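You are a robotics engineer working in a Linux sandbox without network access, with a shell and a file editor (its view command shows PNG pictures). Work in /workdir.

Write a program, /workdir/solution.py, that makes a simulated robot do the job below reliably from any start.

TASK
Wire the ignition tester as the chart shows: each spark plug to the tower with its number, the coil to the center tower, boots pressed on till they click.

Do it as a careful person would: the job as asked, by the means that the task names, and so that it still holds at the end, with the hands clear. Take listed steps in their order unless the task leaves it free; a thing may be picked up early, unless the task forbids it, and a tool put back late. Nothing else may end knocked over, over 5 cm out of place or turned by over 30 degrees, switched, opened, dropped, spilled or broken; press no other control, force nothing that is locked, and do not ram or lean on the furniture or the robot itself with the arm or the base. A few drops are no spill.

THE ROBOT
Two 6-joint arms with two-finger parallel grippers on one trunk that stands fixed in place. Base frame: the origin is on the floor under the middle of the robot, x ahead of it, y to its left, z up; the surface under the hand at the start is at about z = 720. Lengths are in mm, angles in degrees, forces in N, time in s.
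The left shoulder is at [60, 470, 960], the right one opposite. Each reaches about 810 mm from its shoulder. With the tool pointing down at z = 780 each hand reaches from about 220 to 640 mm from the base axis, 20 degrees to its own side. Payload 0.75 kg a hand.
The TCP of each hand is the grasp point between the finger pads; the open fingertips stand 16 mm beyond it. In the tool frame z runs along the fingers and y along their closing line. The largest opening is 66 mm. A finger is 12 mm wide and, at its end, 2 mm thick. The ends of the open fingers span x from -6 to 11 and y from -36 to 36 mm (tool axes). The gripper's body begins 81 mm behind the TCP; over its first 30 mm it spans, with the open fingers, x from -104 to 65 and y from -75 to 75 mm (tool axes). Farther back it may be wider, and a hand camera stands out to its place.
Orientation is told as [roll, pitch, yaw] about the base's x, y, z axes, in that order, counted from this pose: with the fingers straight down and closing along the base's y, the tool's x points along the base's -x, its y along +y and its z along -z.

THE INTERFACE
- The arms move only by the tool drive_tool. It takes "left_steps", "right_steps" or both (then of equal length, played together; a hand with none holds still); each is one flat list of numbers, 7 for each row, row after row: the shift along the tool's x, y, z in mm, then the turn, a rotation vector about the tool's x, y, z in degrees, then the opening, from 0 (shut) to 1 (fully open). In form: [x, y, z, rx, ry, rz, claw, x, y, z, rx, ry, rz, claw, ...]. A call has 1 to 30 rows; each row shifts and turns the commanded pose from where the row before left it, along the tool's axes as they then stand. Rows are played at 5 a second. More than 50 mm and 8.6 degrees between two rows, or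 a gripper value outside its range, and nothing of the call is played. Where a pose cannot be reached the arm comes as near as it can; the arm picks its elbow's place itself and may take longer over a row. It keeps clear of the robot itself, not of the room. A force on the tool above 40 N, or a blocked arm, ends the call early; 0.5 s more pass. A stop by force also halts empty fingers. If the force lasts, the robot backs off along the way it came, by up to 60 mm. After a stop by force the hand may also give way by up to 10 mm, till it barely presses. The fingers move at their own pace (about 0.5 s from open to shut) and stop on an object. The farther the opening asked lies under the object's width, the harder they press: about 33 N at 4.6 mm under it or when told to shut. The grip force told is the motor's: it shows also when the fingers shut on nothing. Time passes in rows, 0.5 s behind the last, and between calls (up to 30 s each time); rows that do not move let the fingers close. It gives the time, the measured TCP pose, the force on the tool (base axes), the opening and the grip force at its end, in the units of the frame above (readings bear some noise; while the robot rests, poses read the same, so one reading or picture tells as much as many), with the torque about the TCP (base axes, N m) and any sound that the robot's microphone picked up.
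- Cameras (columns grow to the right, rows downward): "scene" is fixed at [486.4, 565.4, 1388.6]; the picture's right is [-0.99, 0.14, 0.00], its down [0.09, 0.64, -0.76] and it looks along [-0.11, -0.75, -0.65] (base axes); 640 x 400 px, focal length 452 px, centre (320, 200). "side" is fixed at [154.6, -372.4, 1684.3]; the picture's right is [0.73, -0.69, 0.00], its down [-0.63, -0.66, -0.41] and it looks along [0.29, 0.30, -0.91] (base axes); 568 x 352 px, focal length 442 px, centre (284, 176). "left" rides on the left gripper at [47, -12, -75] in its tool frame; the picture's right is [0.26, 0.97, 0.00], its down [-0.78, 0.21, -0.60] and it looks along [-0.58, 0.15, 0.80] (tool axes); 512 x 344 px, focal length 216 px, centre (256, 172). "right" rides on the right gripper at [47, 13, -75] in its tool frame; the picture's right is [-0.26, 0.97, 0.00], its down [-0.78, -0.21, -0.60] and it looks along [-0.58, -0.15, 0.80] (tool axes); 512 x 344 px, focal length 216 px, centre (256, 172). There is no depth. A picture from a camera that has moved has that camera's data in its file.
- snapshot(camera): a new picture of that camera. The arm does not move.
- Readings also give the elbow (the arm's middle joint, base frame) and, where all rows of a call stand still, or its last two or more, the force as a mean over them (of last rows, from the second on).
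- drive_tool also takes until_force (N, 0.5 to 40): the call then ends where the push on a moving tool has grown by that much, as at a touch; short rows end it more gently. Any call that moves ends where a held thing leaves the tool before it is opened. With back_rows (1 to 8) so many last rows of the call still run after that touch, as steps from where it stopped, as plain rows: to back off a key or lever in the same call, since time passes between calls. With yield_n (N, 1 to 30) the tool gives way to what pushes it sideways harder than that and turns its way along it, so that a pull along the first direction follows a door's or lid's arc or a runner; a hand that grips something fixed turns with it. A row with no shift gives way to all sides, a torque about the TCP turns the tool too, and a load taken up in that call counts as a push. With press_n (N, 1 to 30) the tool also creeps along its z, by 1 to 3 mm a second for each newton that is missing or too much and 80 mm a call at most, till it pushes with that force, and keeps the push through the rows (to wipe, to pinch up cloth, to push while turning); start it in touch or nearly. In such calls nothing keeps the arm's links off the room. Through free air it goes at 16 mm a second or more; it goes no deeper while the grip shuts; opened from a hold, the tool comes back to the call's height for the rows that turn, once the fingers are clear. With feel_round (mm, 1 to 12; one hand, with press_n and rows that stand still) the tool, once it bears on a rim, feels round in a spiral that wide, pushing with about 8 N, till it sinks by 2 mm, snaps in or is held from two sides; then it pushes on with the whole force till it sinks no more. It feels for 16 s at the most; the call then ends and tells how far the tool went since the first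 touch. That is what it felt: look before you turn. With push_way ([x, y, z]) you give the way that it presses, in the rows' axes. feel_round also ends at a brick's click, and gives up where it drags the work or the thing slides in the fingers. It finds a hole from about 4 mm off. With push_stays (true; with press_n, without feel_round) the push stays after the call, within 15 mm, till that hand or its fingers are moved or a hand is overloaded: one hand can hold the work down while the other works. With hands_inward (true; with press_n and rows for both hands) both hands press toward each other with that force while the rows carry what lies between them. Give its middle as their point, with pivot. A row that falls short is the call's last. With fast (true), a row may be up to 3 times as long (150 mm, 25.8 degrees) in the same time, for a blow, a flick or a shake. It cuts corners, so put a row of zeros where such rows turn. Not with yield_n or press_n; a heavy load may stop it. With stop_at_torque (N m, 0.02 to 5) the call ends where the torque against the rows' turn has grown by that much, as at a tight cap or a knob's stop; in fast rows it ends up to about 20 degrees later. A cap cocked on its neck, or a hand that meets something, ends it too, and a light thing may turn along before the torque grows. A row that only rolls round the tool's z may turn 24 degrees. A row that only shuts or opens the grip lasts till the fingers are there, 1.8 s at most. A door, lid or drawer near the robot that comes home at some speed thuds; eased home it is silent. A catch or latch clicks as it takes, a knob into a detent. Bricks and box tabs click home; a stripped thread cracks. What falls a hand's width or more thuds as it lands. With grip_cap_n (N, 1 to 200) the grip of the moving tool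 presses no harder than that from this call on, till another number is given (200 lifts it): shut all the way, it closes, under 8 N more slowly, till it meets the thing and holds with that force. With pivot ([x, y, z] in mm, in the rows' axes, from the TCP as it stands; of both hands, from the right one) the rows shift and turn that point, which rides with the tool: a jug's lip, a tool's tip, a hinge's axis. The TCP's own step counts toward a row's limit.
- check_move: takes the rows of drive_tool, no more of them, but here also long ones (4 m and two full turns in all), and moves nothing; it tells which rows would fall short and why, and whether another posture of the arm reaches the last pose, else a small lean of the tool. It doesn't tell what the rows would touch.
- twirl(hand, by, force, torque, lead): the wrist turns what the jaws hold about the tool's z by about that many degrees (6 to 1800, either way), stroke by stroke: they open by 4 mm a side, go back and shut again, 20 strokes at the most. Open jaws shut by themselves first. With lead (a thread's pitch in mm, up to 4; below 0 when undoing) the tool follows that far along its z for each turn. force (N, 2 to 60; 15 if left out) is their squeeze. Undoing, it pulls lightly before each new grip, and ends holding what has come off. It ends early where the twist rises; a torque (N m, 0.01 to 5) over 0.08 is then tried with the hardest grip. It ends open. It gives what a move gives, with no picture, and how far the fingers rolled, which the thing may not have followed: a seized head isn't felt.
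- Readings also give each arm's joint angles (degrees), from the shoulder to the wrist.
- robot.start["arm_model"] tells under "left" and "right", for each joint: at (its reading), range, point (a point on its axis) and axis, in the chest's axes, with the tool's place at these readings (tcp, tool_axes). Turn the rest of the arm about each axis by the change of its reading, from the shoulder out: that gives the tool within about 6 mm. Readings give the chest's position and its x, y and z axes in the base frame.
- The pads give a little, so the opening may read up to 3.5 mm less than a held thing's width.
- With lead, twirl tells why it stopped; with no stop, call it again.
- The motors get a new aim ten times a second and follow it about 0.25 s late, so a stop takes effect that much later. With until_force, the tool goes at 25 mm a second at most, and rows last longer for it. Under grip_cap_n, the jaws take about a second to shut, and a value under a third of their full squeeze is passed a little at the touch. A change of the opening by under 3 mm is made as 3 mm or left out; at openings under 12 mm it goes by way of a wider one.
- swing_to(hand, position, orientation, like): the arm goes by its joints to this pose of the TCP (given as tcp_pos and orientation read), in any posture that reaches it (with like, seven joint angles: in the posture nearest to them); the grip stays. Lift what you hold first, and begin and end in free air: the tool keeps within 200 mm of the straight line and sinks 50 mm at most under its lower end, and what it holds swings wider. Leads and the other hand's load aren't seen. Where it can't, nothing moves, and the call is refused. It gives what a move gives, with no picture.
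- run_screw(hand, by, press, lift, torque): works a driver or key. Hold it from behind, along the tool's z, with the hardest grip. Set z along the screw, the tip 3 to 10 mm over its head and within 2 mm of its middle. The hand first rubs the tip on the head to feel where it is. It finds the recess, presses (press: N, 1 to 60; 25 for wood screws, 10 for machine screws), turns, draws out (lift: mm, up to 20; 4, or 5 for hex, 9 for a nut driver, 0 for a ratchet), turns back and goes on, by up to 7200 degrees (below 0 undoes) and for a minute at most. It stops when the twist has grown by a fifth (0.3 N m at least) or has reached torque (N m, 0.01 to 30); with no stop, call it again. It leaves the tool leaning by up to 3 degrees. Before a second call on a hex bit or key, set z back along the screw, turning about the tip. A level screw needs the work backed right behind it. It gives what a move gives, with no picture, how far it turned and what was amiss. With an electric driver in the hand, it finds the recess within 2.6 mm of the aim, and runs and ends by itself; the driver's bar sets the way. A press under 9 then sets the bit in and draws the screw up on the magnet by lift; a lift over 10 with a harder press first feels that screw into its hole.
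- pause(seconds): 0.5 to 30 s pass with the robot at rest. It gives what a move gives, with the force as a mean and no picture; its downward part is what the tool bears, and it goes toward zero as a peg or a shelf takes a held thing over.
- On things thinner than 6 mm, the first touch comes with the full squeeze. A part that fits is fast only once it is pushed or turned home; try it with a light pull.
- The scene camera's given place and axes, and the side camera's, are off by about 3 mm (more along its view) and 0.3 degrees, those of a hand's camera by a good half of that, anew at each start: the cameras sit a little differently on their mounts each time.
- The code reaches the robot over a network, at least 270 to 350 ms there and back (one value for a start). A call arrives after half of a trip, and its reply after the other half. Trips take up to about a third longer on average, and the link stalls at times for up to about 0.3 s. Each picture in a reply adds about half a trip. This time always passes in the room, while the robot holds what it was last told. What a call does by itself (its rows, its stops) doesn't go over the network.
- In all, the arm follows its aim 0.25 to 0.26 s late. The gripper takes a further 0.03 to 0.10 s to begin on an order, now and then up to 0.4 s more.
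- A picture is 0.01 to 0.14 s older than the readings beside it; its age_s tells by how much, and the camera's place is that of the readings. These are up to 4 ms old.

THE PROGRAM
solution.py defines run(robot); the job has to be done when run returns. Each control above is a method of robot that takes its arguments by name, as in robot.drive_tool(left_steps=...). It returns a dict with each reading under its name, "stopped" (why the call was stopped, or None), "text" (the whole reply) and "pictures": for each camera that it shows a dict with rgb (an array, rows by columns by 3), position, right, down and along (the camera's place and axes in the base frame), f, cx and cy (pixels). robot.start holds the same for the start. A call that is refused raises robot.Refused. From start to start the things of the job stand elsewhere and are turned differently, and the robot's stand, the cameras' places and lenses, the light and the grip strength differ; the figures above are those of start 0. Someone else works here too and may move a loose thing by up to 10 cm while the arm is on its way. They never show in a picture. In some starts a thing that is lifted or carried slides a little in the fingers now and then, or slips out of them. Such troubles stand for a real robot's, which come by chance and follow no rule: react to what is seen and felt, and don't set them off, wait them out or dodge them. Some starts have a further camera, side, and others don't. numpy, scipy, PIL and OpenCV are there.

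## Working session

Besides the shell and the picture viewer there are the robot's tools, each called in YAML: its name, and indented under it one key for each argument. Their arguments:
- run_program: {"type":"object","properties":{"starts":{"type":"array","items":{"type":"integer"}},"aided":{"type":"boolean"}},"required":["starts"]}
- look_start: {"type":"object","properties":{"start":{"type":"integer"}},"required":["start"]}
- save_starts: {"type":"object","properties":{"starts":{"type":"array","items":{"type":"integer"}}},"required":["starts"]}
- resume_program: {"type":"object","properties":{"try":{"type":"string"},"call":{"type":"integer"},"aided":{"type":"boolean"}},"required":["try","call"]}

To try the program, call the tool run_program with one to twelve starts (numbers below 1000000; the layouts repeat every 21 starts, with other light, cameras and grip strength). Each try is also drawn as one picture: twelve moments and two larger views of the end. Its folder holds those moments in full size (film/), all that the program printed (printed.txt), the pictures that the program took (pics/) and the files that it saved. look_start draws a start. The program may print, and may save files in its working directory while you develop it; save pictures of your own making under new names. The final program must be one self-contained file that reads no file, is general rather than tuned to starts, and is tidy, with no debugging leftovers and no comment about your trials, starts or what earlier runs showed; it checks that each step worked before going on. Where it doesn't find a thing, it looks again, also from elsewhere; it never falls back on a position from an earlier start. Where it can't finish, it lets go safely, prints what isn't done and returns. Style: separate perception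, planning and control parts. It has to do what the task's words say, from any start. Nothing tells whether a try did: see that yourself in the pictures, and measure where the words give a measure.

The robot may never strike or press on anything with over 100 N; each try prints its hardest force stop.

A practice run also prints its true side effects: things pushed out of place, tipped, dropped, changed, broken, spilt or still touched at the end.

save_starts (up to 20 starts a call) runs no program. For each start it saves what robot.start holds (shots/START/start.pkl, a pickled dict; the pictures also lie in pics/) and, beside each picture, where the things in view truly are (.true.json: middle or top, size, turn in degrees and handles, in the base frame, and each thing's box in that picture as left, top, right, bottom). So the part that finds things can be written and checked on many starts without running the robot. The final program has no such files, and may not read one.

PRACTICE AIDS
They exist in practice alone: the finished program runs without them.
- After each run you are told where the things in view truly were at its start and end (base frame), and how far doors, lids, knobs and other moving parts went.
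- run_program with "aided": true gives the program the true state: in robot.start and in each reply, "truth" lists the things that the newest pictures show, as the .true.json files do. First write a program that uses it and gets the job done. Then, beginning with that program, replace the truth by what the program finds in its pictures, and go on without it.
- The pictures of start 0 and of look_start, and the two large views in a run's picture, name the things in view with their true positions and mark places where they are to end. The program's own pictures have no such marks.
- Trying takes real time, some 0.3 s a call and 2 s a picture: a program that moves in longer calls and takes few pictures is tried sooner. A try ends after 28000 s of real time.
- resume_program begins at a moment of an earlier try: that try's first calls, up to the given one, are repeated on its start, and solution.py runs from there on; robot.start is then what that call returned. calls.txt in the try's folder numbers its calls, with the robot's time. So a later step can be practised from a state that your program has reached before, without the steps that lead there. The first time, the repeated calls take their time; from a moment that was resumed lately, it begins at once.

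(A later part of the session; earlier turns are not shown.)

```bash
cd /workdir && cat src/k_arm.py src/l_calib.py src/m_plan.py
```

```text
from a_geom import *  # DEV


class ArmModel:
    """Closed-form kinematics of one arm: waist, shoulder, elbow and a spherical wrist."""

    REAL_JOINTS = [0, 1, 3, 4, 5, 6]

    def __init__(self, start, side):
        model = start["arm_model"][side]
        points = np.array(model["point"]) + start["chest position"]
        tcp = np.array(model["tcp"]) + start["chest position"]
        self.mirror = np.array([1.0] * 6 if model["axis"][0][2] > 0 else [-1.0, 1, 1, -1, 1, -1])
        self.limits = np.array(model["range"])[self.REAL_JOINTS]
        self.shoulder = points[1]
        self.upper = norm(points[3] - points[1])
        self.fore = norm(points[5] - points[3])
        self.wrist_in_tool = np.array(model["tool_axes"]) @ (points[5] - tcp)
        self.crank = angle_between(points[3] - points[1], EZ) - model["at"][1]

    def chain(self, joints):
        """Tool pose, and a point and the axis of each joint; for one posture or an array of them."""
        q = np.moveaxis(joints * self.mirror, -1, 0)
        waist = turn_about(2, q[0])
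        elbow = self.shoulder + (waist @ turn_about(1, q[1] + self.crank))[..., 2] * self.upper
        fore = waist @ turn_about(1, q[1] + q[2] - 90)
        wrist = elbow + fore[..., 0] * self.fore
        rolled = fore @ turn_about(0, q[3])
        hand = rolled @ turn_about(1, q[4]) @ turn_about(0, q[5])
        axes = hand[..., ::-1] * [-1, 1, 1]
        shoulder = self.shoulder + 0 * elbow
        points = np.stack([shoulder, shoulder, elbow, wrist, wrist, wrist], -2)
        spins = np.stack([waist[..., 2], waist[..., 1], waist[..., 1], fore[..., 0], rolled[..., 1], hand[..., 0]], -2)
        return pose(axes, wrist - axes @ self.wrist_in_tool), points, spins * self.mirror[:, None]

    def forward(self, joints):
        return self.chain(joints)[0]

    def jacobian(self, joints):
        """Tool step (mm, degrees; base axes) for a degree of each joint."""
        tool, points, spins = self.chain(joints)
        return np.vstack([np.radians(np.cross(spins, tool[:3, 3] - points)).T, spins.T])

    def inverse(self, tool, margin=0.0):
        """The postures (two at most) that reach the pose and keep a margin to the joints' ends."""
        reach = apply(tool, self.wrist_in_tool) - self.shoulder
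        span = norm(reach)
        if not abs(self.upper - self.fore) + 1 < span < self.upper + self.fore - 0.2:
            return []
        inner = lambda a, b, c: np.degrees(np.arccos((a * a + b * b - c * c) / (2 * a * b)))
        waist = np.degrees(np.arctan2(reach[1], reach[0]))
        shoulder = angle_between(reach, EZ) - inner(self.upper, span, self.fore) - self.crank
        elbow = 180 - inner(self.upper, self.fore, span) + self.crank
        fore = turn(EZ * waist) @ turn(EY * (shoulder + elbow - 90))
        hand = fore.T @ np.stack([tool[:3, 2], tool[:3, 1], -tool[:3, 0]], 1)
        bend = np.degrees(np.arccos(np.clip(hand[0, 0], -1, 1)))
        roll = np.degrees(np.arctan2(hand[1, 0], -hand[2, 0]))
        spin = np.degrees(np.arctan2(hand[0, 1], hand[0, 2]))
        found = [np.array([waist, shoulder, elbow, wrap(roll + flip), sign * bend, wrap(spin + flip)]) * self.mirror
                 for flip, sign in ((0, 1), (180, -1))]
        return [q for q in found if self.room(q) >= margin]

    def room(self, joints):
        return min((joints - self.limits[:, 0]).min(), (self.limits[:, 1] - joints).min())

    def nearest(self, tool, like, margin=0.0):
        return min(self.inverse(tool, margin), key=lambda q: np.abs(q - like).max(), default=None)

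    def gravity_share(self, joints):
        """The weight's torque on each joint, as a share of the most that it gets."""
        tool, points, spins = self.chain(joints)
        shoulder, elbow, wrist = points[..., 1:2, :], points[..., 2:3, :], points[..., 3:4, :]
        centres = [(shoulder + elbow) / 2, (elbow + wrist) / 2, wrist + 90 * tool[..., None, :3, 2]]
        levers = sum((centre - points) * (np.arange(6) <= last)[:, None] for centre, last in zip(centres, (1, 2, 5)))
        return (spins[..., 1] * levers[..., 0] - spins[..., 0] * levers[..., 1]) / [1, 900, 500, 90, 90, 1]
from k_arm import *  # DEV
from c_models import *  # DEV
from d_vision import *  # DEV


class Calibration:
    """Where a hand truly is on the bench, learnt by a Kalman filter from its camera's views of the tester.

    The unknowns are the arm's place, each joint's offset, sag and gain, and the camera's seat.
    """

    SPREAD = np.r_[4, 4, 3, 0.3, 0.3, 0.6, 1.2, 1.0, 1.0, 3.0, 2.5, 3.0, 0.02, 0.2, 0.2, 0.4, 0.4, 0.02,
                   [0.004] * 6, 1.2, 1.2, 1.2, 0.15, 0.15, 0.15]
    SCATTER = np.array([0.4, 0.4, 0.4, 0.15, 0.15, 0.15])
    MIDDLE = np.array([30.0, 30, 90, 0, 50, 50])

    def __init__(self, model, base, mount):
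        self.model, self.base, self.told_mount = model, base, mount
        self.x, self.covariance = np.zeros(len(self.SPREAD)), np.diag(self.SPREAD ** 2)
        self.views = 0

    def offsets(self, joints, x):
        return x[6:12] + x[12:18] * self.model.gravity_share(joints) + x[18:24] * (joints - self.MIDDLE)

    def origin(self, x=None):
        """The robot's base frame on the bench."""
        return nudged(np.eye(4), (self.x if x is None else x)[:6]) @ self.base

    def mount(self, x=None):
        return nudged(self.told_mount, (self.x if x is None else x)[24:])

    def tool(self, joints, x=None):
        x = self.x if x is None else x
        return self.origin(x) @ self.model.forward(joints + self.offsets(joints, x))

    def skeleton(self, joints):
        """The tool's pose and the places of shoulder, elbow and wrist."""
        tool, points, _ = self.model.chain(joints + self.offsets(joints, self.x))
        return self.origin() @ tool, apply(self.origin(), points[..., 1:4, :])

    def postures(self, tool, margin=3.0):
        """The joint readings at which the tool truly has this pose."""
        found = [q - self.offsets(q, self.x) for q in self.model.inverse(invert(self.origin()) @ tool, -8)]
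        return [q for q in found if self.model.room(q) >= margin]

    def posture(self, tool, like, margin=3.0):
        return min(self.postures(tool, margin), key=lambda q: np.abs(q - like).max(), default=None)

    def observe(self, picture, joints, parts, blinds):
        """Place the picture's camera on the bench, and learn from it if the tester is seen well."""
        tool, mount = self.tool(joints), self.mount()
        moved = lambda x: self.tool(joints, x) @ self.mount(x) @ invert(mount)
        slopes = np.stack([difference(tool, moved(self.x + step)) / step.sum()
                           for step in np.diag(self.SPREAD * 0.01)], 1)
        prior = slopes @ self.covariance @ slopes.T + np.diag(self.SCATTER ** 2)
        root = np.linalg.cholesky(prior)
        fit = Fit(picture, parts, lambda x: nudged(tool, root @ x) @ mount, 6,
                  [part.placed(invert(mount)) for part in blinds])
        picture.camera, picture.fit = tool @ mount, fit
        picture.placed = fit.quality > 0.42 and fit.count >= (25 if self.views >= 3 else 120) and fit.x @ fit.x < 40
        if picture.placed:
            gain = self.covariance @ slopes.T @ np.linalg.inv(prior)
            posterior = root @ np.linalg.inv(np.eye(6) + fit.information) @ root.T
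            self.x = self.x + gain @ root @ fit.x
            self.covariance += np.diag((0.01 * self.SPREAD) ** 2) - gain @ (prior - posterior) @ gain.T
            self.views += 1
            picture.camera = fit.camera
        return picture.placed
from e_survey import *  # DEV
from l_calib import *  # DEV

SEATED_DEPTH = 23.0
GRIP_FROM_MOUTH = 32.0
STANDOFF = 32.0


def grasp_pose(point, way, side, lean, beyond):
    """The tool that takes a rod at the point from the given side, with its camera toward the rod's way.

    The fingers lean away from that way by the angle lean, and the rod lies some mm beyond the TCP.
    """
    cos, sin = bearing(lean)[:2]
    x, z = sin * way - cos * side, cos * way + sin * side
    return pose(np.stack([x, np.cross(z, x), z], 1), point - beyond * side)


def nominal_hold(lean, beyond=8.0):
    """A boot's frame in the tool frame after a grasp as planned."""
    return invert(grasp_pose(EZ * GRIP_FROM_MOUTH, -EZ, EX, lean, beyond)) @ boot_frame(np.zeros(3), -EZ)


def seat_pose(held, tip, heading, height, back=0.0):
    """The tool that holds the boot upright, its mouth at the height over the tip, pointing along the heading."""
    way, ahead = -held[:3, 2], bearing(heading)
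    side = unit(np.cross(way, EY))
    axes = np.stack([-EZ, np.cross(ahead, -EZ), ahead], 1) @ np.stack([way, np.cross(side, way), side])
    return pose(axes, tip + EZ * height - ahead * back - axes @ held[:3, 3])


def seated_boot(post, colour):
    """A boot on its post, with the stub of cable that rises from it."""
    mouth = COIL_MOUTH if post == "coil" else POST_TIPS[post] - EZ * SEATED_DEPTH
    boot = Boot(mouth, -EZ, colour, post=post)
    boot.path = boot.tail + np.outer(np.arange(0, 70, 8), EZ)
    return boot


def beads(start, end, radius):
    """Spheres (x, y, z, radius) along a line."""
    count = int(norm(np.subtract(end, start)) / (0.8 * radius)) + 2
    return np.c_[np.linspace(start, end, count), [radius] * count]


class Body:
    """The gripper, and the boot in it, in the tool frame."""

    def __init__(self, opening, held=None, tips=True):
        fingers = finger_parts(opening) + pad_parts(opening)
        parts = wrist_parts() + [part for part in fingers if tips or part.corners[:, 2].max() < 0]
        if held is not None:
            parts.append(rod(held[:3, 3], apply(held, EZ * BOOT_LENGTH), BOOT_RADIUS))
        self.normals = np.vstack([part.normals for part in parts])
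        self.offsets = np.concatenate([part.offsets for part in parts])
        self.firsts = np.cumsum([0] + [len(part.normals) for part in parts[:-1]])
        skin = np.vstack([np.linspace(*part.corners[edge], int(norm(np.subtract(*part.corners[edge])) / 28) + 2)
                          for part in parts for edge in part.edges])
        self.skin = skin[np.unique(np.round(skin / 4), axis=0, return_index=True)[1]]

    @staticmethod
    @functools.lru_cache(maxsize=None)
    def bare(opening, tips=True):
        return Body(opening, tips=tips)

    def distance(self, points):
        return np.maximum.reduceat(points @ self.normals.T - self.offsets, self.firsts, axis=-1).min(-1)


class Obstacles:
    """What an arm must keep clear of, and the leads, which it should disturb little."""

    LIMB_RADIUS = 38.0

    def __init__(self, origin, boots, other_arm, carried=None, wanted=None):
        self.to_base = invert(origin)
        pins, soft = [other_arm], [np.zeros((0, 5))]
        for name, tip in POST_TIPS.items():
            pins += [beads(tip - EZ * 20, tip - EZ * 4, 5), beads(tip - EZ * 36, tip - EZ * 28, 8)]
        weighted = lambda spheres, weight: np.c_[spheres, np.broadcast_to(weight, len(spheres))]
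        for k, boot in enumerate(boots):
            spheres = beads(boot.mouth - 6 * boot.way, boot.tail + 14 * boot.way, BOOT_RADIUS)
            if boot.post:
                pins += [spheres, beads(boot.tail + 7 * boot.way, boot.tail + 3 * boot.way, 6.5)]
            elif boot is not carried and boot is not wanted:
                soft.append(weighted(spheres, 1.5))
            lead = (boot, boot.mate)
            if boot.mate not in boots[:k] and (carried is None or carried not in lead):
                own = wanted is not None and wanted in lead
                soft.append(weighted(np.c_[boot.path, [CABLE_RADIUS] * len(boot.path)], 0.4 if own else 1.0))
        self.pins, self.soft = np.vstack(pins), np.vstack(soft)

    def solid_distance(self, points):
        """Distance to the table, the tester's bulk, the robot's platform and the zones of other things."""
        x, y, z = np.moveaxis(points, -1, 0)
        most = lambda *values: np.max(np.broadcast_arrays(*values), 0)
        slab = lambda xs, ys, top: most(xs[0] - x, x - xs[1], ys[0] - y, y - ys[1], z - top)
        drum = lambda centre, radius, top: most(np.hypot(x - centre[0], y - centre[1]) - radius, z - top)
        in_base = apply(self.to_base, points)
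        return np.min([z, slab((-55, 70), (-334, 205), PLATE_TOP), slab((-31, 15), (-306, -102), 41),
                       drum((0, 0), 59, 108), drum(COIL_MOUTH, 28, 119), drum((55, -65), 30, 92),
                       most(85 + 0.3 * z - x, z - 320), most(y + 440, z - 185, -140 - x),
                       most(335 - y, z - 200, -140 - x), most(in_base[..., 0] - 165, in_base[..., 2] - 836)], 0)

    def check(self, body, tools, limbs, margin):
        """For each posture the least clearance of hard things, and how far it gets within the margin of leads."""
        axes, places = tools[:, :3, :3], tools[:, None, :3, 3]
        forearm = limbs[:, 2:] + np.linspace(0, 1, 7)[:, None] * (limbs[:, 1:2] - limbs[:, 2:])
        hard = np.minimum(self.solid_distance(body.skin @ axes.transpose(0, 2, 1) + places).min(1),
                          self.solid_distance(forearm).min(1) - self.LIMB_RADIUS)

        def gaps(spheres):
            local = (spheres[:, :3] - places) @ axes
            result = np.maximum(np.abs(local - [-26, 0, -90]) - [90, 76, 112], 0).max(-1) - spheres[:, 3]
            near = result < 30
            result[near] = body.distance(local[near]) - np.broadcast_to(spheres[:, 3], near.shape)[near]
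            apart = np.sum(forearm ** 2, -1)[..., None] - 2 * forearm @ spheres[:, :3].T
            apart = np.sqrt(np.maximum(apart.min(1) + np.sum(spheres[:, :3] ** 2, 1), 0))
            return np.minimum(result, apart - spheres[:, 3] - self.LIMB_RADIUS)

        soft = np.maximum(np.reshape(margin, (-1, 1)) - gaps(self.soft), 0) @ self.soft[:, 4]
        return np.minimum(hard, gaps(self.pins).min(1)), soft

    def in_jaws(self, tool, opening):
        """How much of other leads would be pinched as well."""
        local = apply(invert(tool), self.soft[:, :3])
        within = np.all(np.abs(local - [1, 0, -2]) < np.add([7, opening / 2, 18], self.soft[:, 3:4] - 1), 1)
        return np.sum(within & (self.soft[:, 4] >= 1))


class Choice:
    """A planned action and its cost."""

    def __init__(self, cost, **details):
        self.cost = cost
        self.__dict__.update(details)


def cheapest(choices):
    return min((choice for choice in choices if choice is not None), key=lambda choice: choice.cost, default=None)


class Planner:
    """Plans grasps, seatings and paths for one arm."""

    JOINT_ROOM = 5.0
    CLEARANCE = 24.0
    LEASH = 345.0
    LEANS = (48, 54, 60, 66)

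    def __init__(self, calibration, obstacles, joints):
        self.calibration, self.obstacles, self.joints = calibration, obstacles, joints
        self.random = np.random.default_rng(int(np.abs(joints).sum() * 100))

    def _chains(self, tools):
        """The runs of postures that go through these poses without a flip of the wrist."""
        for first in self.calibration.postures(tools[0], self.JOINT_ROOM):
            chain = [first]
            for tool in tools[1:]:
                posture = self.calibration.posture(tool, chain[-1], self.JOINT_ROOM)
                if posture is None or np.abs(posture - chain[-1]).max() > 50:
                    break
                chain.append(posture)
            else:
                yield np.array(chain)

    def _judge(self, tools, body, margin):
        """The best run of postures through the poses: its strain as the cost, its clearances, its touch on leads."""
        options = []
        for chain in self._chains(tools):
            placed, limbs = self.calibration.skeleton(chain)
            span, bend = norm(limbs[:, 2] - limbs[:, 0]).max(), np.abs(chain[:, 4]).min()
            if span < 600:
                strain = 0.2 * max(0, span - 570) + 0.08 * max(0, 35 - bend) + 0.3 * max(0, 10 - bend)
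                strain += 0.004 * np.abs(chain[0] - self.joints)[3:].sum()
                options.append(Choice(strain, chain=chain, placed=placed, limbs=limbs))
        best = cheapest(options)
        if best is not None:
            best.hard, best.soft = self.obstacles.check(body, best.placed, best.limbs, margin)
        return best

    def seating(self, held, post):
        """The best heading from which to press the held boot onto the post."""
        tip, body, options = POST_TIPS[post], Body.bare(25.0), []
        reach = tip - apply(self.calibration.origin(), self.calibration.model.shoulder)
        for heading in np.degrees(np.arctan2(reach[1], reach[0])) + np.arange(-96, 97, 6):
            tools = [seat_pose(held, tip, heading, height) for height in (30, 0, -SEATED_DEPTH - 1)]
            found = self._judge(tools + [tools[-1] @ pose(position=-40 * EZ)], body, 6.0)
            if found is not None and found.hard.min() > 0.5:
                cost = found.cost + 0.8 * max(0, 8 - found.hard.min()) + 0.015 * found.soft.sum()
                options.append(Choice(cost, heading=heading, posture=found.chain[0]))
        return cheapest(options)

    def grasp_tool(self, point, way, lean, roll, skew, opening, thickness):
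        """A grasp that goes as deep as the ground allows, or None if that is too shallow."""
        side = turn(way * roll) @ unit(np.cross(way, np.cross(-EZ + 0.01 * EX, way)))
        way = turn(side * skew) @ way
        pads = np.vstack([part.corners for part in pad_parts(opening)])
        beyond = np.arange(6.0, 16.1 - thickness / 4, 0.5)
        places = apply(grasp_pose(point, way, side, lean, 0), pads) - beyond[:, None, None] * side
        beyond = beyond[self.obstacles.solid_distance(places).min(1) > 0.3]
        if len(beyond):
            cost = 0.8 * max(0, beyond[0] - 17.5 + thickness / 2) + 0.1 * abs(skew)
            return Choice(cost, tool=grasp_pose(point, way, side, lean, beyond[0]), point=point, way=way, side=side,
                          lean=lean, roll=roll, skew=skew, opening=opening, thickness=thickness, beyond=beyond[0])

    def grasp(self, point, way, lean, thickness=2 * BOOT_RADIUS):
        """The best way to take a boot or a cable at this point."""
        if point[2] < 19:
            turns = [(roll, skew) for roll in (0, -5, 5, -10, 10) for skew in (0, -14, 14)]
        else:
            turns = [(roll, 0) for roll in range(-120, 121, 12)]
        best = None
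        for spare, penalty in ((14, 0.0), (8, 1.2), (22, 1.5)):
            body, trunk = Body.bare(thickness + spare), Body.bare(thickness + spare, False)
            for roll, skew in turns:
                plan = self.grasp_tool(point, way, lean, roll, skew, thickness + spare, thickness)
                if plan is None or best is not None and plan.cost + penalty > best.cost:
                    continue
                found = self._judge([shifted(plan.tool, -plan.side * back) for back in (STANDOFF, 14, 0)], body, 2.0)
                if found is None or found.hard.min() < 0 or found.hard[:2].min() < 3:
                    continue
                room = self.obstacles.check(trunk, found.placed, found.limbs, 0.0)[0].min()
                plan.cost += penalty + 0.5 * found.cost + 0.6 * max(0, 10 - room) + 0.12 * found.soft.sum()
                plan.cost += 5 * self.obstacles.in_jaws(plan.tool, plan.opening)
                plan.posture = found.chain[0]
                best = cheapest([best, plan])
        return best

    def transfers(self, boots, post):
        """For each of the boots the best grasp from which this arm can also seat it, if there is one."""
        seatings = {lean: self.seating(nominal_hold(lean), post) for lean in self.LEANS}
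        plans = []
        for boot in boots:
            options = []
            for lean, seating in seatings.items():
                grasp = seating and self.grasp(boot.mouth - GRIP_FROM_MOUTH * boot.way, boot.way, lean)
                if grasp:
                    options.append(Choice(grasp.cost + seating.cost, boot=boot, grasp=grasp, seating=seating))
            plans.append(cheapest(options))
        return plans

    def handles(self, boot):
        """Grasps on a boot or on its cable by which the boot can be moved; each knows how far off it is."""
        spots = [(boot.mouth - GRIP_FROM_MOUTH * boot.way, boot.way, 2 * BOOT_RADIUS, 6.0)]
        for k in (3, 6, 10, 15, 21):
            if k + 2 < len(boot.path):
                point, way = boot.path[k - 1:k + 2].mean(0), unit(boot.path[k - 2] - boot.path[k + 2])
                if point[2] < 9 and abs(way[2]) < 0.2:
                    point[2], way = CABLE_RADIUS, unit(way * [1, 1, 0])
                spots.append((point, way, 2 * CABLE_RADIUS, BOOT_LENGTH / 2 + k * Survey.STRIDE))
        found = []
        for point, way, thickness, distance in spots:
            for sign in (1, -1):
                grasp = cheapest(self.grasp(point, sign * way, lean, thickness) for lean in (60, 85))
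                if grasp:
                    grasp.cost += 0.035 * distance
                    grasp.sign, grasp.distance = sign, distance
                    found.append(grasp)
        return sorted(found, key=lambda grasp: grasp.cost)

    def landings(self, grasp, boot, others, count=260):
        """Places in front of the tester where the boot can be laid down with this grasp, the best first."""
        mate, found = boot.mate, []
        for _ in range(count):
            target = self.random.uniform([-180, -330, BOOT_RADIUS], [-105, 200, BOOT_RADIUS])
            away = target - (mate.middle if mate else boot.middle - 400 * boot.way)
            flat = turn(EZ * self.random.normal(0, 15)) @ unit(away * [1, 1, 0])
            way = unit(flat - EZ * self.random.uniform(0, 0.7 if mate and mate.post else 0.2))
            side = turn(way * self.random.uniform(-55, 55)) @ unit(np.cross(way, np.cross(-EZ, way)))
            point = target - way * grasp.distance + EZ * (14 - 26 * way[2])
            tool = grasp_pose(point, grasp.sign * way, side, grasp.lean, grasp.beyond)
            low, high = (190, 290) if mate and mate.post else (380, 700)
            cost = 0.05 * max(0, low - norm(away)) + 0.2 * max(0, norm(away) - high)
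            cost += 0.012 * norm(turn_vector(tool[:3, :3] @ grasp.tool[:3, :3].T)) + 0.004 * norm(target - boot.middle)
            cost += sum(0.1 * max(0, 70 - norm(other.middle - target)) for other in others + [boot])
            cost += 0.15 * max(0, 25 - norm(self.obstacles.soft[:, :3] - target).min(initial=25))
            stance = self.stance(tool, Body.bare(grasp.opening), 3.0)
            if stance:
                landed = Boot(target + flat * BOOT_LENGTH / 2, flat, boot.colour)
                found.append(Choice(cost + 0.5 * stance.cost, tool=tool, posture=stance.posture, landed=landed))
        return sorted(found, key=lambda landing: landing.cost)

    def stance(self, tool, body, clearance=15.0):
        """The posture for a pose in free air, if there is room for it."""
        found = self._judge([tool], body, 8.0)
        if found is not None and found.hard[0] > clearance:
            return Choice(found.cost + 0.1 * found.soft[0], tool=tool, posture=found.chain[0])

    def _path_cost(self, nodes, body, anchor):
        legs = [np.linspace(a, b, int(np.max(np.abs(b - a) / [2.2, 2.2, 2.2, 6, 5, 7])) + 2)[1:]
                for a, b in zip(nodes, nodes[1:])]
        tools, limbs = self.calibration.skeleton(np.vstack([nodes[0]] + legs))
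        strides = np.r_[0, norm(np.diff(tools[:, :3, 3], axis=0)) + 60 * norm(np.diff(tools[:, :3, 1], axis=0))]
        gone = np.cumsum(strides)
        left = gone[-1] - gone
        hard, soft = self.obstacles.check(body, tools, limbs, np.minimum(14, 2 + 0.2 * np.minimum(gone, left)))
        wanted = np.minimum(self.CLEARANCE, np.minimum(hard[0] + 0.3 * gone, hard[-1] + 0.3 * left) - 2)
        short = np.maximum(wanted - hard, 0)
        clear = np.all(hard > np.minimum(0.4 * wanted, wanted - 2))
        if anchor is not None:
            leash = norm(tools[:, :3, 3] - anchor)
            over = np.maximum(leash - max(self.LEASH, leash[0] + 8, leash[-1] + 8), 0)
            short, clear = short + over, clear and over.max() < 20
        trouble = (0.02 * short + 0.003 * soft) @ strides + (0 if clear else 200)
        return Choice(trouble + 0.004 * gone[-1], trouble=trouble, clear=clear, nodes=nodes)

    def path(self, goal, body, anchor=None):
        """Postures from the present one to the goal, or None. A held lead stays within reach of its anchor."""
        start, model = self.joints, self.calibration.model
        best = self._path_cost([start, goal], body, anchor)
        for attempt in range(220):
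            if best.trouble < 0.3 + 0.01 * attempt or best.clear and attempt >= 110:
                break
            if attempt % 3 < 2 or len(best.nodes) == 2 or attempt < 24:
                lift = self.random.uniform([-130, -60, -10], [10, 60, 170]) * self.random.uniform(0.3, 1.2)
                shares = self.random.uniform([0, 0.7], [0.3, 1]) if attempt % 2 else self.random.uniform(0, 1, 1)
                mixed = [start + (goal - start) * share for share in shares]
                vias = [self.calibration.posture(shifted(self.calibration.tool(q), lift + self.random.normal(0, 20, 3)),
                                                 q, self.JOINT_ROOM) for q in mixed]
            else:
                vias = [q + self.random.normal(0, [3, 4, 5, 8, 8, 10]) for q in best.nodes[1:-1]]
            if all(q is not None and model.room(q) > self.JOINT_ROOM for q in vias):
                best = cheapest([best, self._path_cost([start, *vias, goal], body, anchor)])
        note("path", len(best.nodes), attempt, round(best.trouble, 1), best.clear)  # DEV
        return best.nodes[1:] if best.clear else None
```

```bash
cd /workdir && cat src/p_control.py src/q_press.py
```

```text
from m_plan import *  # DEV


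class Setback(Exception):
    """A step did not work; the job goes on from a new look."""


class Hand:
    """Drives one arm. Tool poses and forces are in the bench frame."""

    STIFFNESS = np.array([1.0, 3.7, 4.2, 0.85, 2.3, 0.6])
    PLAY = np.array([0.38, 1.4, 0.75, 0.45, 0.42, 0.3]) / 2
    WIDEST = 66.0

    def __init__(self, rig, side):
        self.rig, self.side = rig, side
        self.model = ArmModel(rig.robot.start, side)
        self.aim = self.told_tool
        self.told_mount = invert(self.aim) @ rig.picture(side).told
        self.calibration = Calibration(self.model, np.eye(4), self.told_mount)
        self.opening, self.slack, self.held = self.width, np.zeros(6), None
        self.clicked = False

    def reading(self, name):
        return self.rig.readings[f"{self.side}_{name}"]

    @property
    def width(self):
        return self.reading("grip_width")

    @property
    def told_tool(self):
        return tool_pose(self.reading("tcp_pos"), self.reading("orientation"))

    @property
    def joints(self):
        """The joint readings, sharpened by the reading of the tool's pose."""
        joints = np.array(self.reading("joint angles"))[self.model.REAL_JOINTS]
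        weights = 1 / np.array([0.4] * 3 + [0.06] * 3)
        rows = self.model.jacobian(joints) * weights[:, None]
        misfit = difference(self.model.forward(joints), self.told_tool) * weights
        return joints + np.linalg.solve(rows.T @ rows + np.eye(6) / 0.05 ** 2, rows.T @ misfit)

    @property
    def tool(self):
        return self.calibration.tool(self.joints)

    @property
    def force(self):
        told = self.rig.readings.get(f"{self.side}_mean force", self.reading("force"))
        return self.calibration.origin()[:3, :3] @ told

    @property
    def aimed_joints(self):
        found = self.model.nearest(self.aim, self.joints, -5)
        return self.joints if found is None else found

    def play(self, aims, **options):
        """Send commanded poses (base frame) as rows. False if the arm was stopped or fell short."""
        for first in range(0, len(aims), 30):
            rows = []
            for aim in aims[first:first + 30]:
                step, self.aim = invert(self.aim) @ aim, aim
                rows += [*step[:3, 3], *turn_vector(step[:3, :3]), min(1.0, self.opening / self.WIDEST)]
            reply = self.rig.robot.drive_tool(**{f"{self.side}_steps": [float(v) for v in rows]}, **options)
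            self.rig.readings = reply
            self.clicked |= "snap" in reply["text"] or "click" in reply["text"]
            extra = [l for l in reply["text"].split("\n") if not l.startswith(("t:", "left_", "right_", "chest", "stops so far", self.side + " joints allow"))]  # DEV
            sys.modules["devlog"].T[0] = reply["t"]  # DEV
            if extra: note("   !", extra)  # DEV
            if "measured one" in reply["text"] or "short by" in reply["text"]:
                self.aim, self.slack = self.told_tool, np.zeros(6)
                return False
        return True

    def follow(self, postures, pace=1.0, rest=1, **options):
        """Move through the postures on straight lines in joint space."""
        aims, last, before = [], self.aimed_joints, self.joints
        for posture in postures:
            count = max(1, int(np.ceil(np.abs(posture - last).max() / (11 * pace))))
            while True:
                leg = [aims[-1] if aims else self.aim]
                leg += [self.model.forward(last + (posture - last) * k / count) for k in range(1, count + 1)]
                steps = np.array([difference(a, b) for a, b in zip(leg, leg[1:])])
                if norm(steps[:, :3]).max() < 40 * pace and norm(steps[:, 3:]).max() < 8 * pace or count > 200:
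                    break
                count += 1
            aims, before, last = aims + leg[1:], last, posture
        done = self.play(aims + aims[-1:] * rest, **options)
        if done:
            self.slack = np.clip(self.slack + (last - before), -self.PLAY, self.PLAY)
        return done

    def step(self, step, push=np.zeros(3), free=True, rows=2, pace=30.0, **options):
        """Move the tool by a small step and add a force to its push.

        In free air each joint's command first crosses what is left of its friction band.
        """
        to_base, joints = self.calibration.origin()[:3, :3].T, self.joints
        jacobian, weights = self.model.jacobian(joints), np.array([1, 1, 1, 2, 2, 2.0])
        weighted = jacobian * weights[:, None]
        wish = np.r_[to_base @ step[:3], to_base @ step[3:]] * weights
        change = np.linalg.solve(weighted.T @ weighted + 0.02 * np.eye(6), weighted.T @ wish)
        if free:
            matters = np.clip(np.abs(change) * norm(weighted.T) / 0.3, 0, 1)
            change += (np.sign(change) * self.PLAY - self.slack) * 0.8 * matters
        load = np.degrees(jacobian[:3].T @ (to_base @ push)) / 1000 / self.STIFFNESS
        aimed = self.aimed_joints
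        count = int(np.ceil(max(norm((jacobian @ (change + load))[:3]) / pace, np.abs(change + load).max() / 4, 1e-3)))
        aims = [self.model.forward(aimed + (change + load) * k / count) for k in range(1, count + 1)]
        done = self.play(aims + aims[-1:] * (rows - 1), **options)
        if done:
            self.slack = np.clip(self.slack + change - (self.joints - joints), -self.PLAY, self.PLAY)
        return done

    def grip(self, opening):
        self.opening = opening
        return self.play([self.aim] * 3)

    def look(self):
        """A picture of the hand's camera, placed on the bench."""
        picture = self.rig.picture(self.side)
        blinds = finger_parts(self.width)
        if self.held is not None:
            blinds += [part.placed(self.held) for part in lathe((0, 0), [(-3, 12), (55, 12)], "screen")]
        self.calibration.observe(picture, self.joints, self.rig.landmarks(), blinds)
        picture.mount = self.calibration.mount()
        picture.tool = picture.camera @ invert(picture.mount)
        note("look", self.side, picture.placed, picture.fit.quality, picture.fit.count, picture.fit.x @ picture.fit.x)  # DEV
        return picture

    def glide(self, tool, **options):
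        """Go to a near pose on a straight line."""
        start = self.tool
        step = difference(start, tool)
        count = int(max(norm(step[:3]) / 30, norm(step[3:]) / 10)) + 1
        postures = [self.joints]
        for k in range(1, count + 1):
            postures.append(self.calibration.posture(nudged(start, step * k / count), postures[-1], 2.0))
            if postures[-1] is None or np.abs(postures[-1] - postures[-2]).max() > 70:
                postures.pop()
                break
        sag = np.clip(self.aimed_joints - postures[0] - self.slack, -1.5, 1.5)
        done = len(postures) > 1 and self.follow([q + sag for q in postures[1:]], 0.6, **options)
        return done and len(postures) > count

    def spheres(self):
        """The arm as an obstacle for the other one."""
        tool, (shoulder, elbow, wrist) = self.calibration.skeleton(self.joints)
        return np.vstack([beads(shoulder, elbow, 75), beads(elbow, wrist, 50), beads(wrist, tool[:3, 3], 45),
                          np.r_[apply(tool, [-20, 0, -90]), 105]])

    def solids(self):
        """The arm as it hides things from other cameras."""
        tool, (shoulder, elbow, wrist) = self.calibration.skeleton(self.joints)
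        hand = [part.placed(tool) for part in finger_parts(self.width) + wrist_parts()]
        return hand + [rod(shoulder, elbow, 70), rod(elbow, wrist, 45)]


class Rig:
    """The robot with its last readings, and the boots that are seated so far."""

    def __init__(self, robot):
        self.robot, self.readings = robot, robot.start
        self.fixed_cameras = [name for name in ("scene", "side") if name in robot.start["pictures"]]
        self.seated = {"coil": seated_boot("coil", "blue")}
        self.tester = tester_parts()
        self.hands = [Hand(self, "right"), Hand(self, "left")]

    def picture(self, camera):
        return Picture(self.robot.snapshot(camera=camera)["pictures"][camera])

    def landmarks(self):
        boots = [boot for boot in self.seated.values() if boot.post != "coil"]
        return self.tester + [part for boot in boots for part in boot_parts(boot_frame(boot.mouth, boot.way))]

    def other(self, hand):
        return self.hands[1 - self.hands.index(hand)]
from p_control import *  # DEV


class Press:
    """Presses the held boot onto a post until it clicks, starting about 30 mm over the tip."""

    HARDEST = 33.0

    def __init__(self, hand, post, heading):
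        self.hand, self.tip, self.heading = hand, POST_TIPS[post], heading
        self.radial = unit((self.tip - hand.calibration.skeleton(hand.joints)[1][0]) * [1, 1, 0])
        self.across = np.cross(EZ, self.radial)
        self.drag, self.load = np.zeros(3), np.zeros(3)

    @property
    def mouth(self):
        """Where the mouth is, from the tip."""
        return apply(self.hand.tool, self.hand.held[:3, 3]) - self.tip

    def error(self, height):
        return difference(self.hand.tool, seat_pose(self.hand.held, self.tip, self.heading, height))

    def run(self):
        for attempt in range(4):
            self.line_up()
            if self.push(attempt):
                return self.unload()
            self.draw_off()
        raise Setback("the boot did not click")

    def move_to(self, height):
        step = self.error(height)
        if abs(self.mouth @ self.across) < 0.8:
            step[:3] += self.across * (self.mouth @ self.across)
        done = self.hand.step(step)
        note("  al", self.mouth, self.error(self.mouth[2])[3:], self.hand.force)  # DEV
        if not done:
            raise Setback("the arm was stopped over the post")

    def line_up(self):
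        """Come down to just over the tip, measuring boot and post in one picture on the way."""
        self.move_to(22)
        self.move_to(13)
        self.drag = self.hand.force * [1, 1, 0]
        if not measure_hold(self.hand).placed:
            raise Setback("the post is not seen where it should be")
        for height in (9, 5.5, 2.5, 1.5, 1.5):
            self.move_to(height)
            mouth = self.mouth
            if mouth[2] < 4 and abs(mouth @ self.radial) < 0.9 and abs(mouth @ self.across) < 1.4:
                break

    def bear(self, advance, extra, sway=0.0):
        """A step in touch: sink, push harder, and give way to what presses from the side."""
        push = 0.6 * (self.hand.force * [1, 1, 0] - 0.6 * self.drag) - EZ * extra + self.radial * sway
        self.load = self.load + push
        upright = 0.6 * self.error(self.mouth[2])[3:]
        done = self.hand.step(np.r_[-EZ * advance, upright], push, free=False, rows=3)
        if not done:
            self.load = np.zeros(3)
        note("  pr", self.mouth, upright / 0.6, self.hand.force, self.load)  # DEV
        return done

    def push(self, attempt):
        hand = self.hand
        hand.clicked, self.load = False, np.zeros(3)
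        hand.step(self.error(-7) * [0.7, 0.7, 1, 0.7, 0.7, 0.7], pace=3)
        gain, stalls = 3.0, 0
        for _ in range(32):
            height, force = self.mouth[2], hand.force[2]
            if hand.clicked:
                if force < 28 and height > 0.7 - SEATED_DEPTH:
                    self.bear(1.5, 1.0)
                return True
            limit = self.HARDEST if height < -9 else 17.0 + 3 * attempt
            stalls += force > limit - 3 and gain < 0.8
            if stalls > (6 if height < -9 else 2) or height < -SEATED_DEPTH - 4 or hand.width < 12:
                break
            extra = min(0.0 if gain > 1.5 else 3.0, limit - force)
            if not self.bear(min(3.0, 1.1 * max(gain, 0.3)), extra, 5.0 * (-1) ** stalls * (stalls > 0)):
                break
            gain = height - self.mouth[2]
        return hand.clicked

    def unload(self):
        self.hand.step(np.zeros(6), -self.load, free=False)
        self.load = np.zeros(3)

    def draw_off(self):
        """Take a boot that has not clicked off the post again."""
        self.unload()
        self.drag = -self.drag
        for _ in range(14):
            if self.mouth[2] > 0 or self.hand.force[2] < -28 or not self.bear(-4.0, -1.5):
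                break
        if self.mouth[2] < -3:
            raise Setback("the boot is stuck on the post")
        self.hand.step(np.r_[EZ * (30 - self.mouth[2]), 0, 0, 0], -self.load)


def measure_hold(hand):
    """Find how the boot sits in the fingers now, and return the picture."""
    if not 14 < hand.width < 20.5:
        raise Setback("the boot is not in the fingers")
    picture = hand.look()
    for spread in ([4, 1, 3, 6, 1.5], [10, 1.5, 6, 18, 3]):
        frame, quality = fit_boot(picture, hand.held, np.array(spread), hand.width)
        note("hold", frame[:3, 3], angle_between(-frame[:3, 2], EZ), quality)  # DEV
        if quality > 0.55:
            hand.held = frame
            return picture
    raise Setback("the boot is not seen in the fingers")
```

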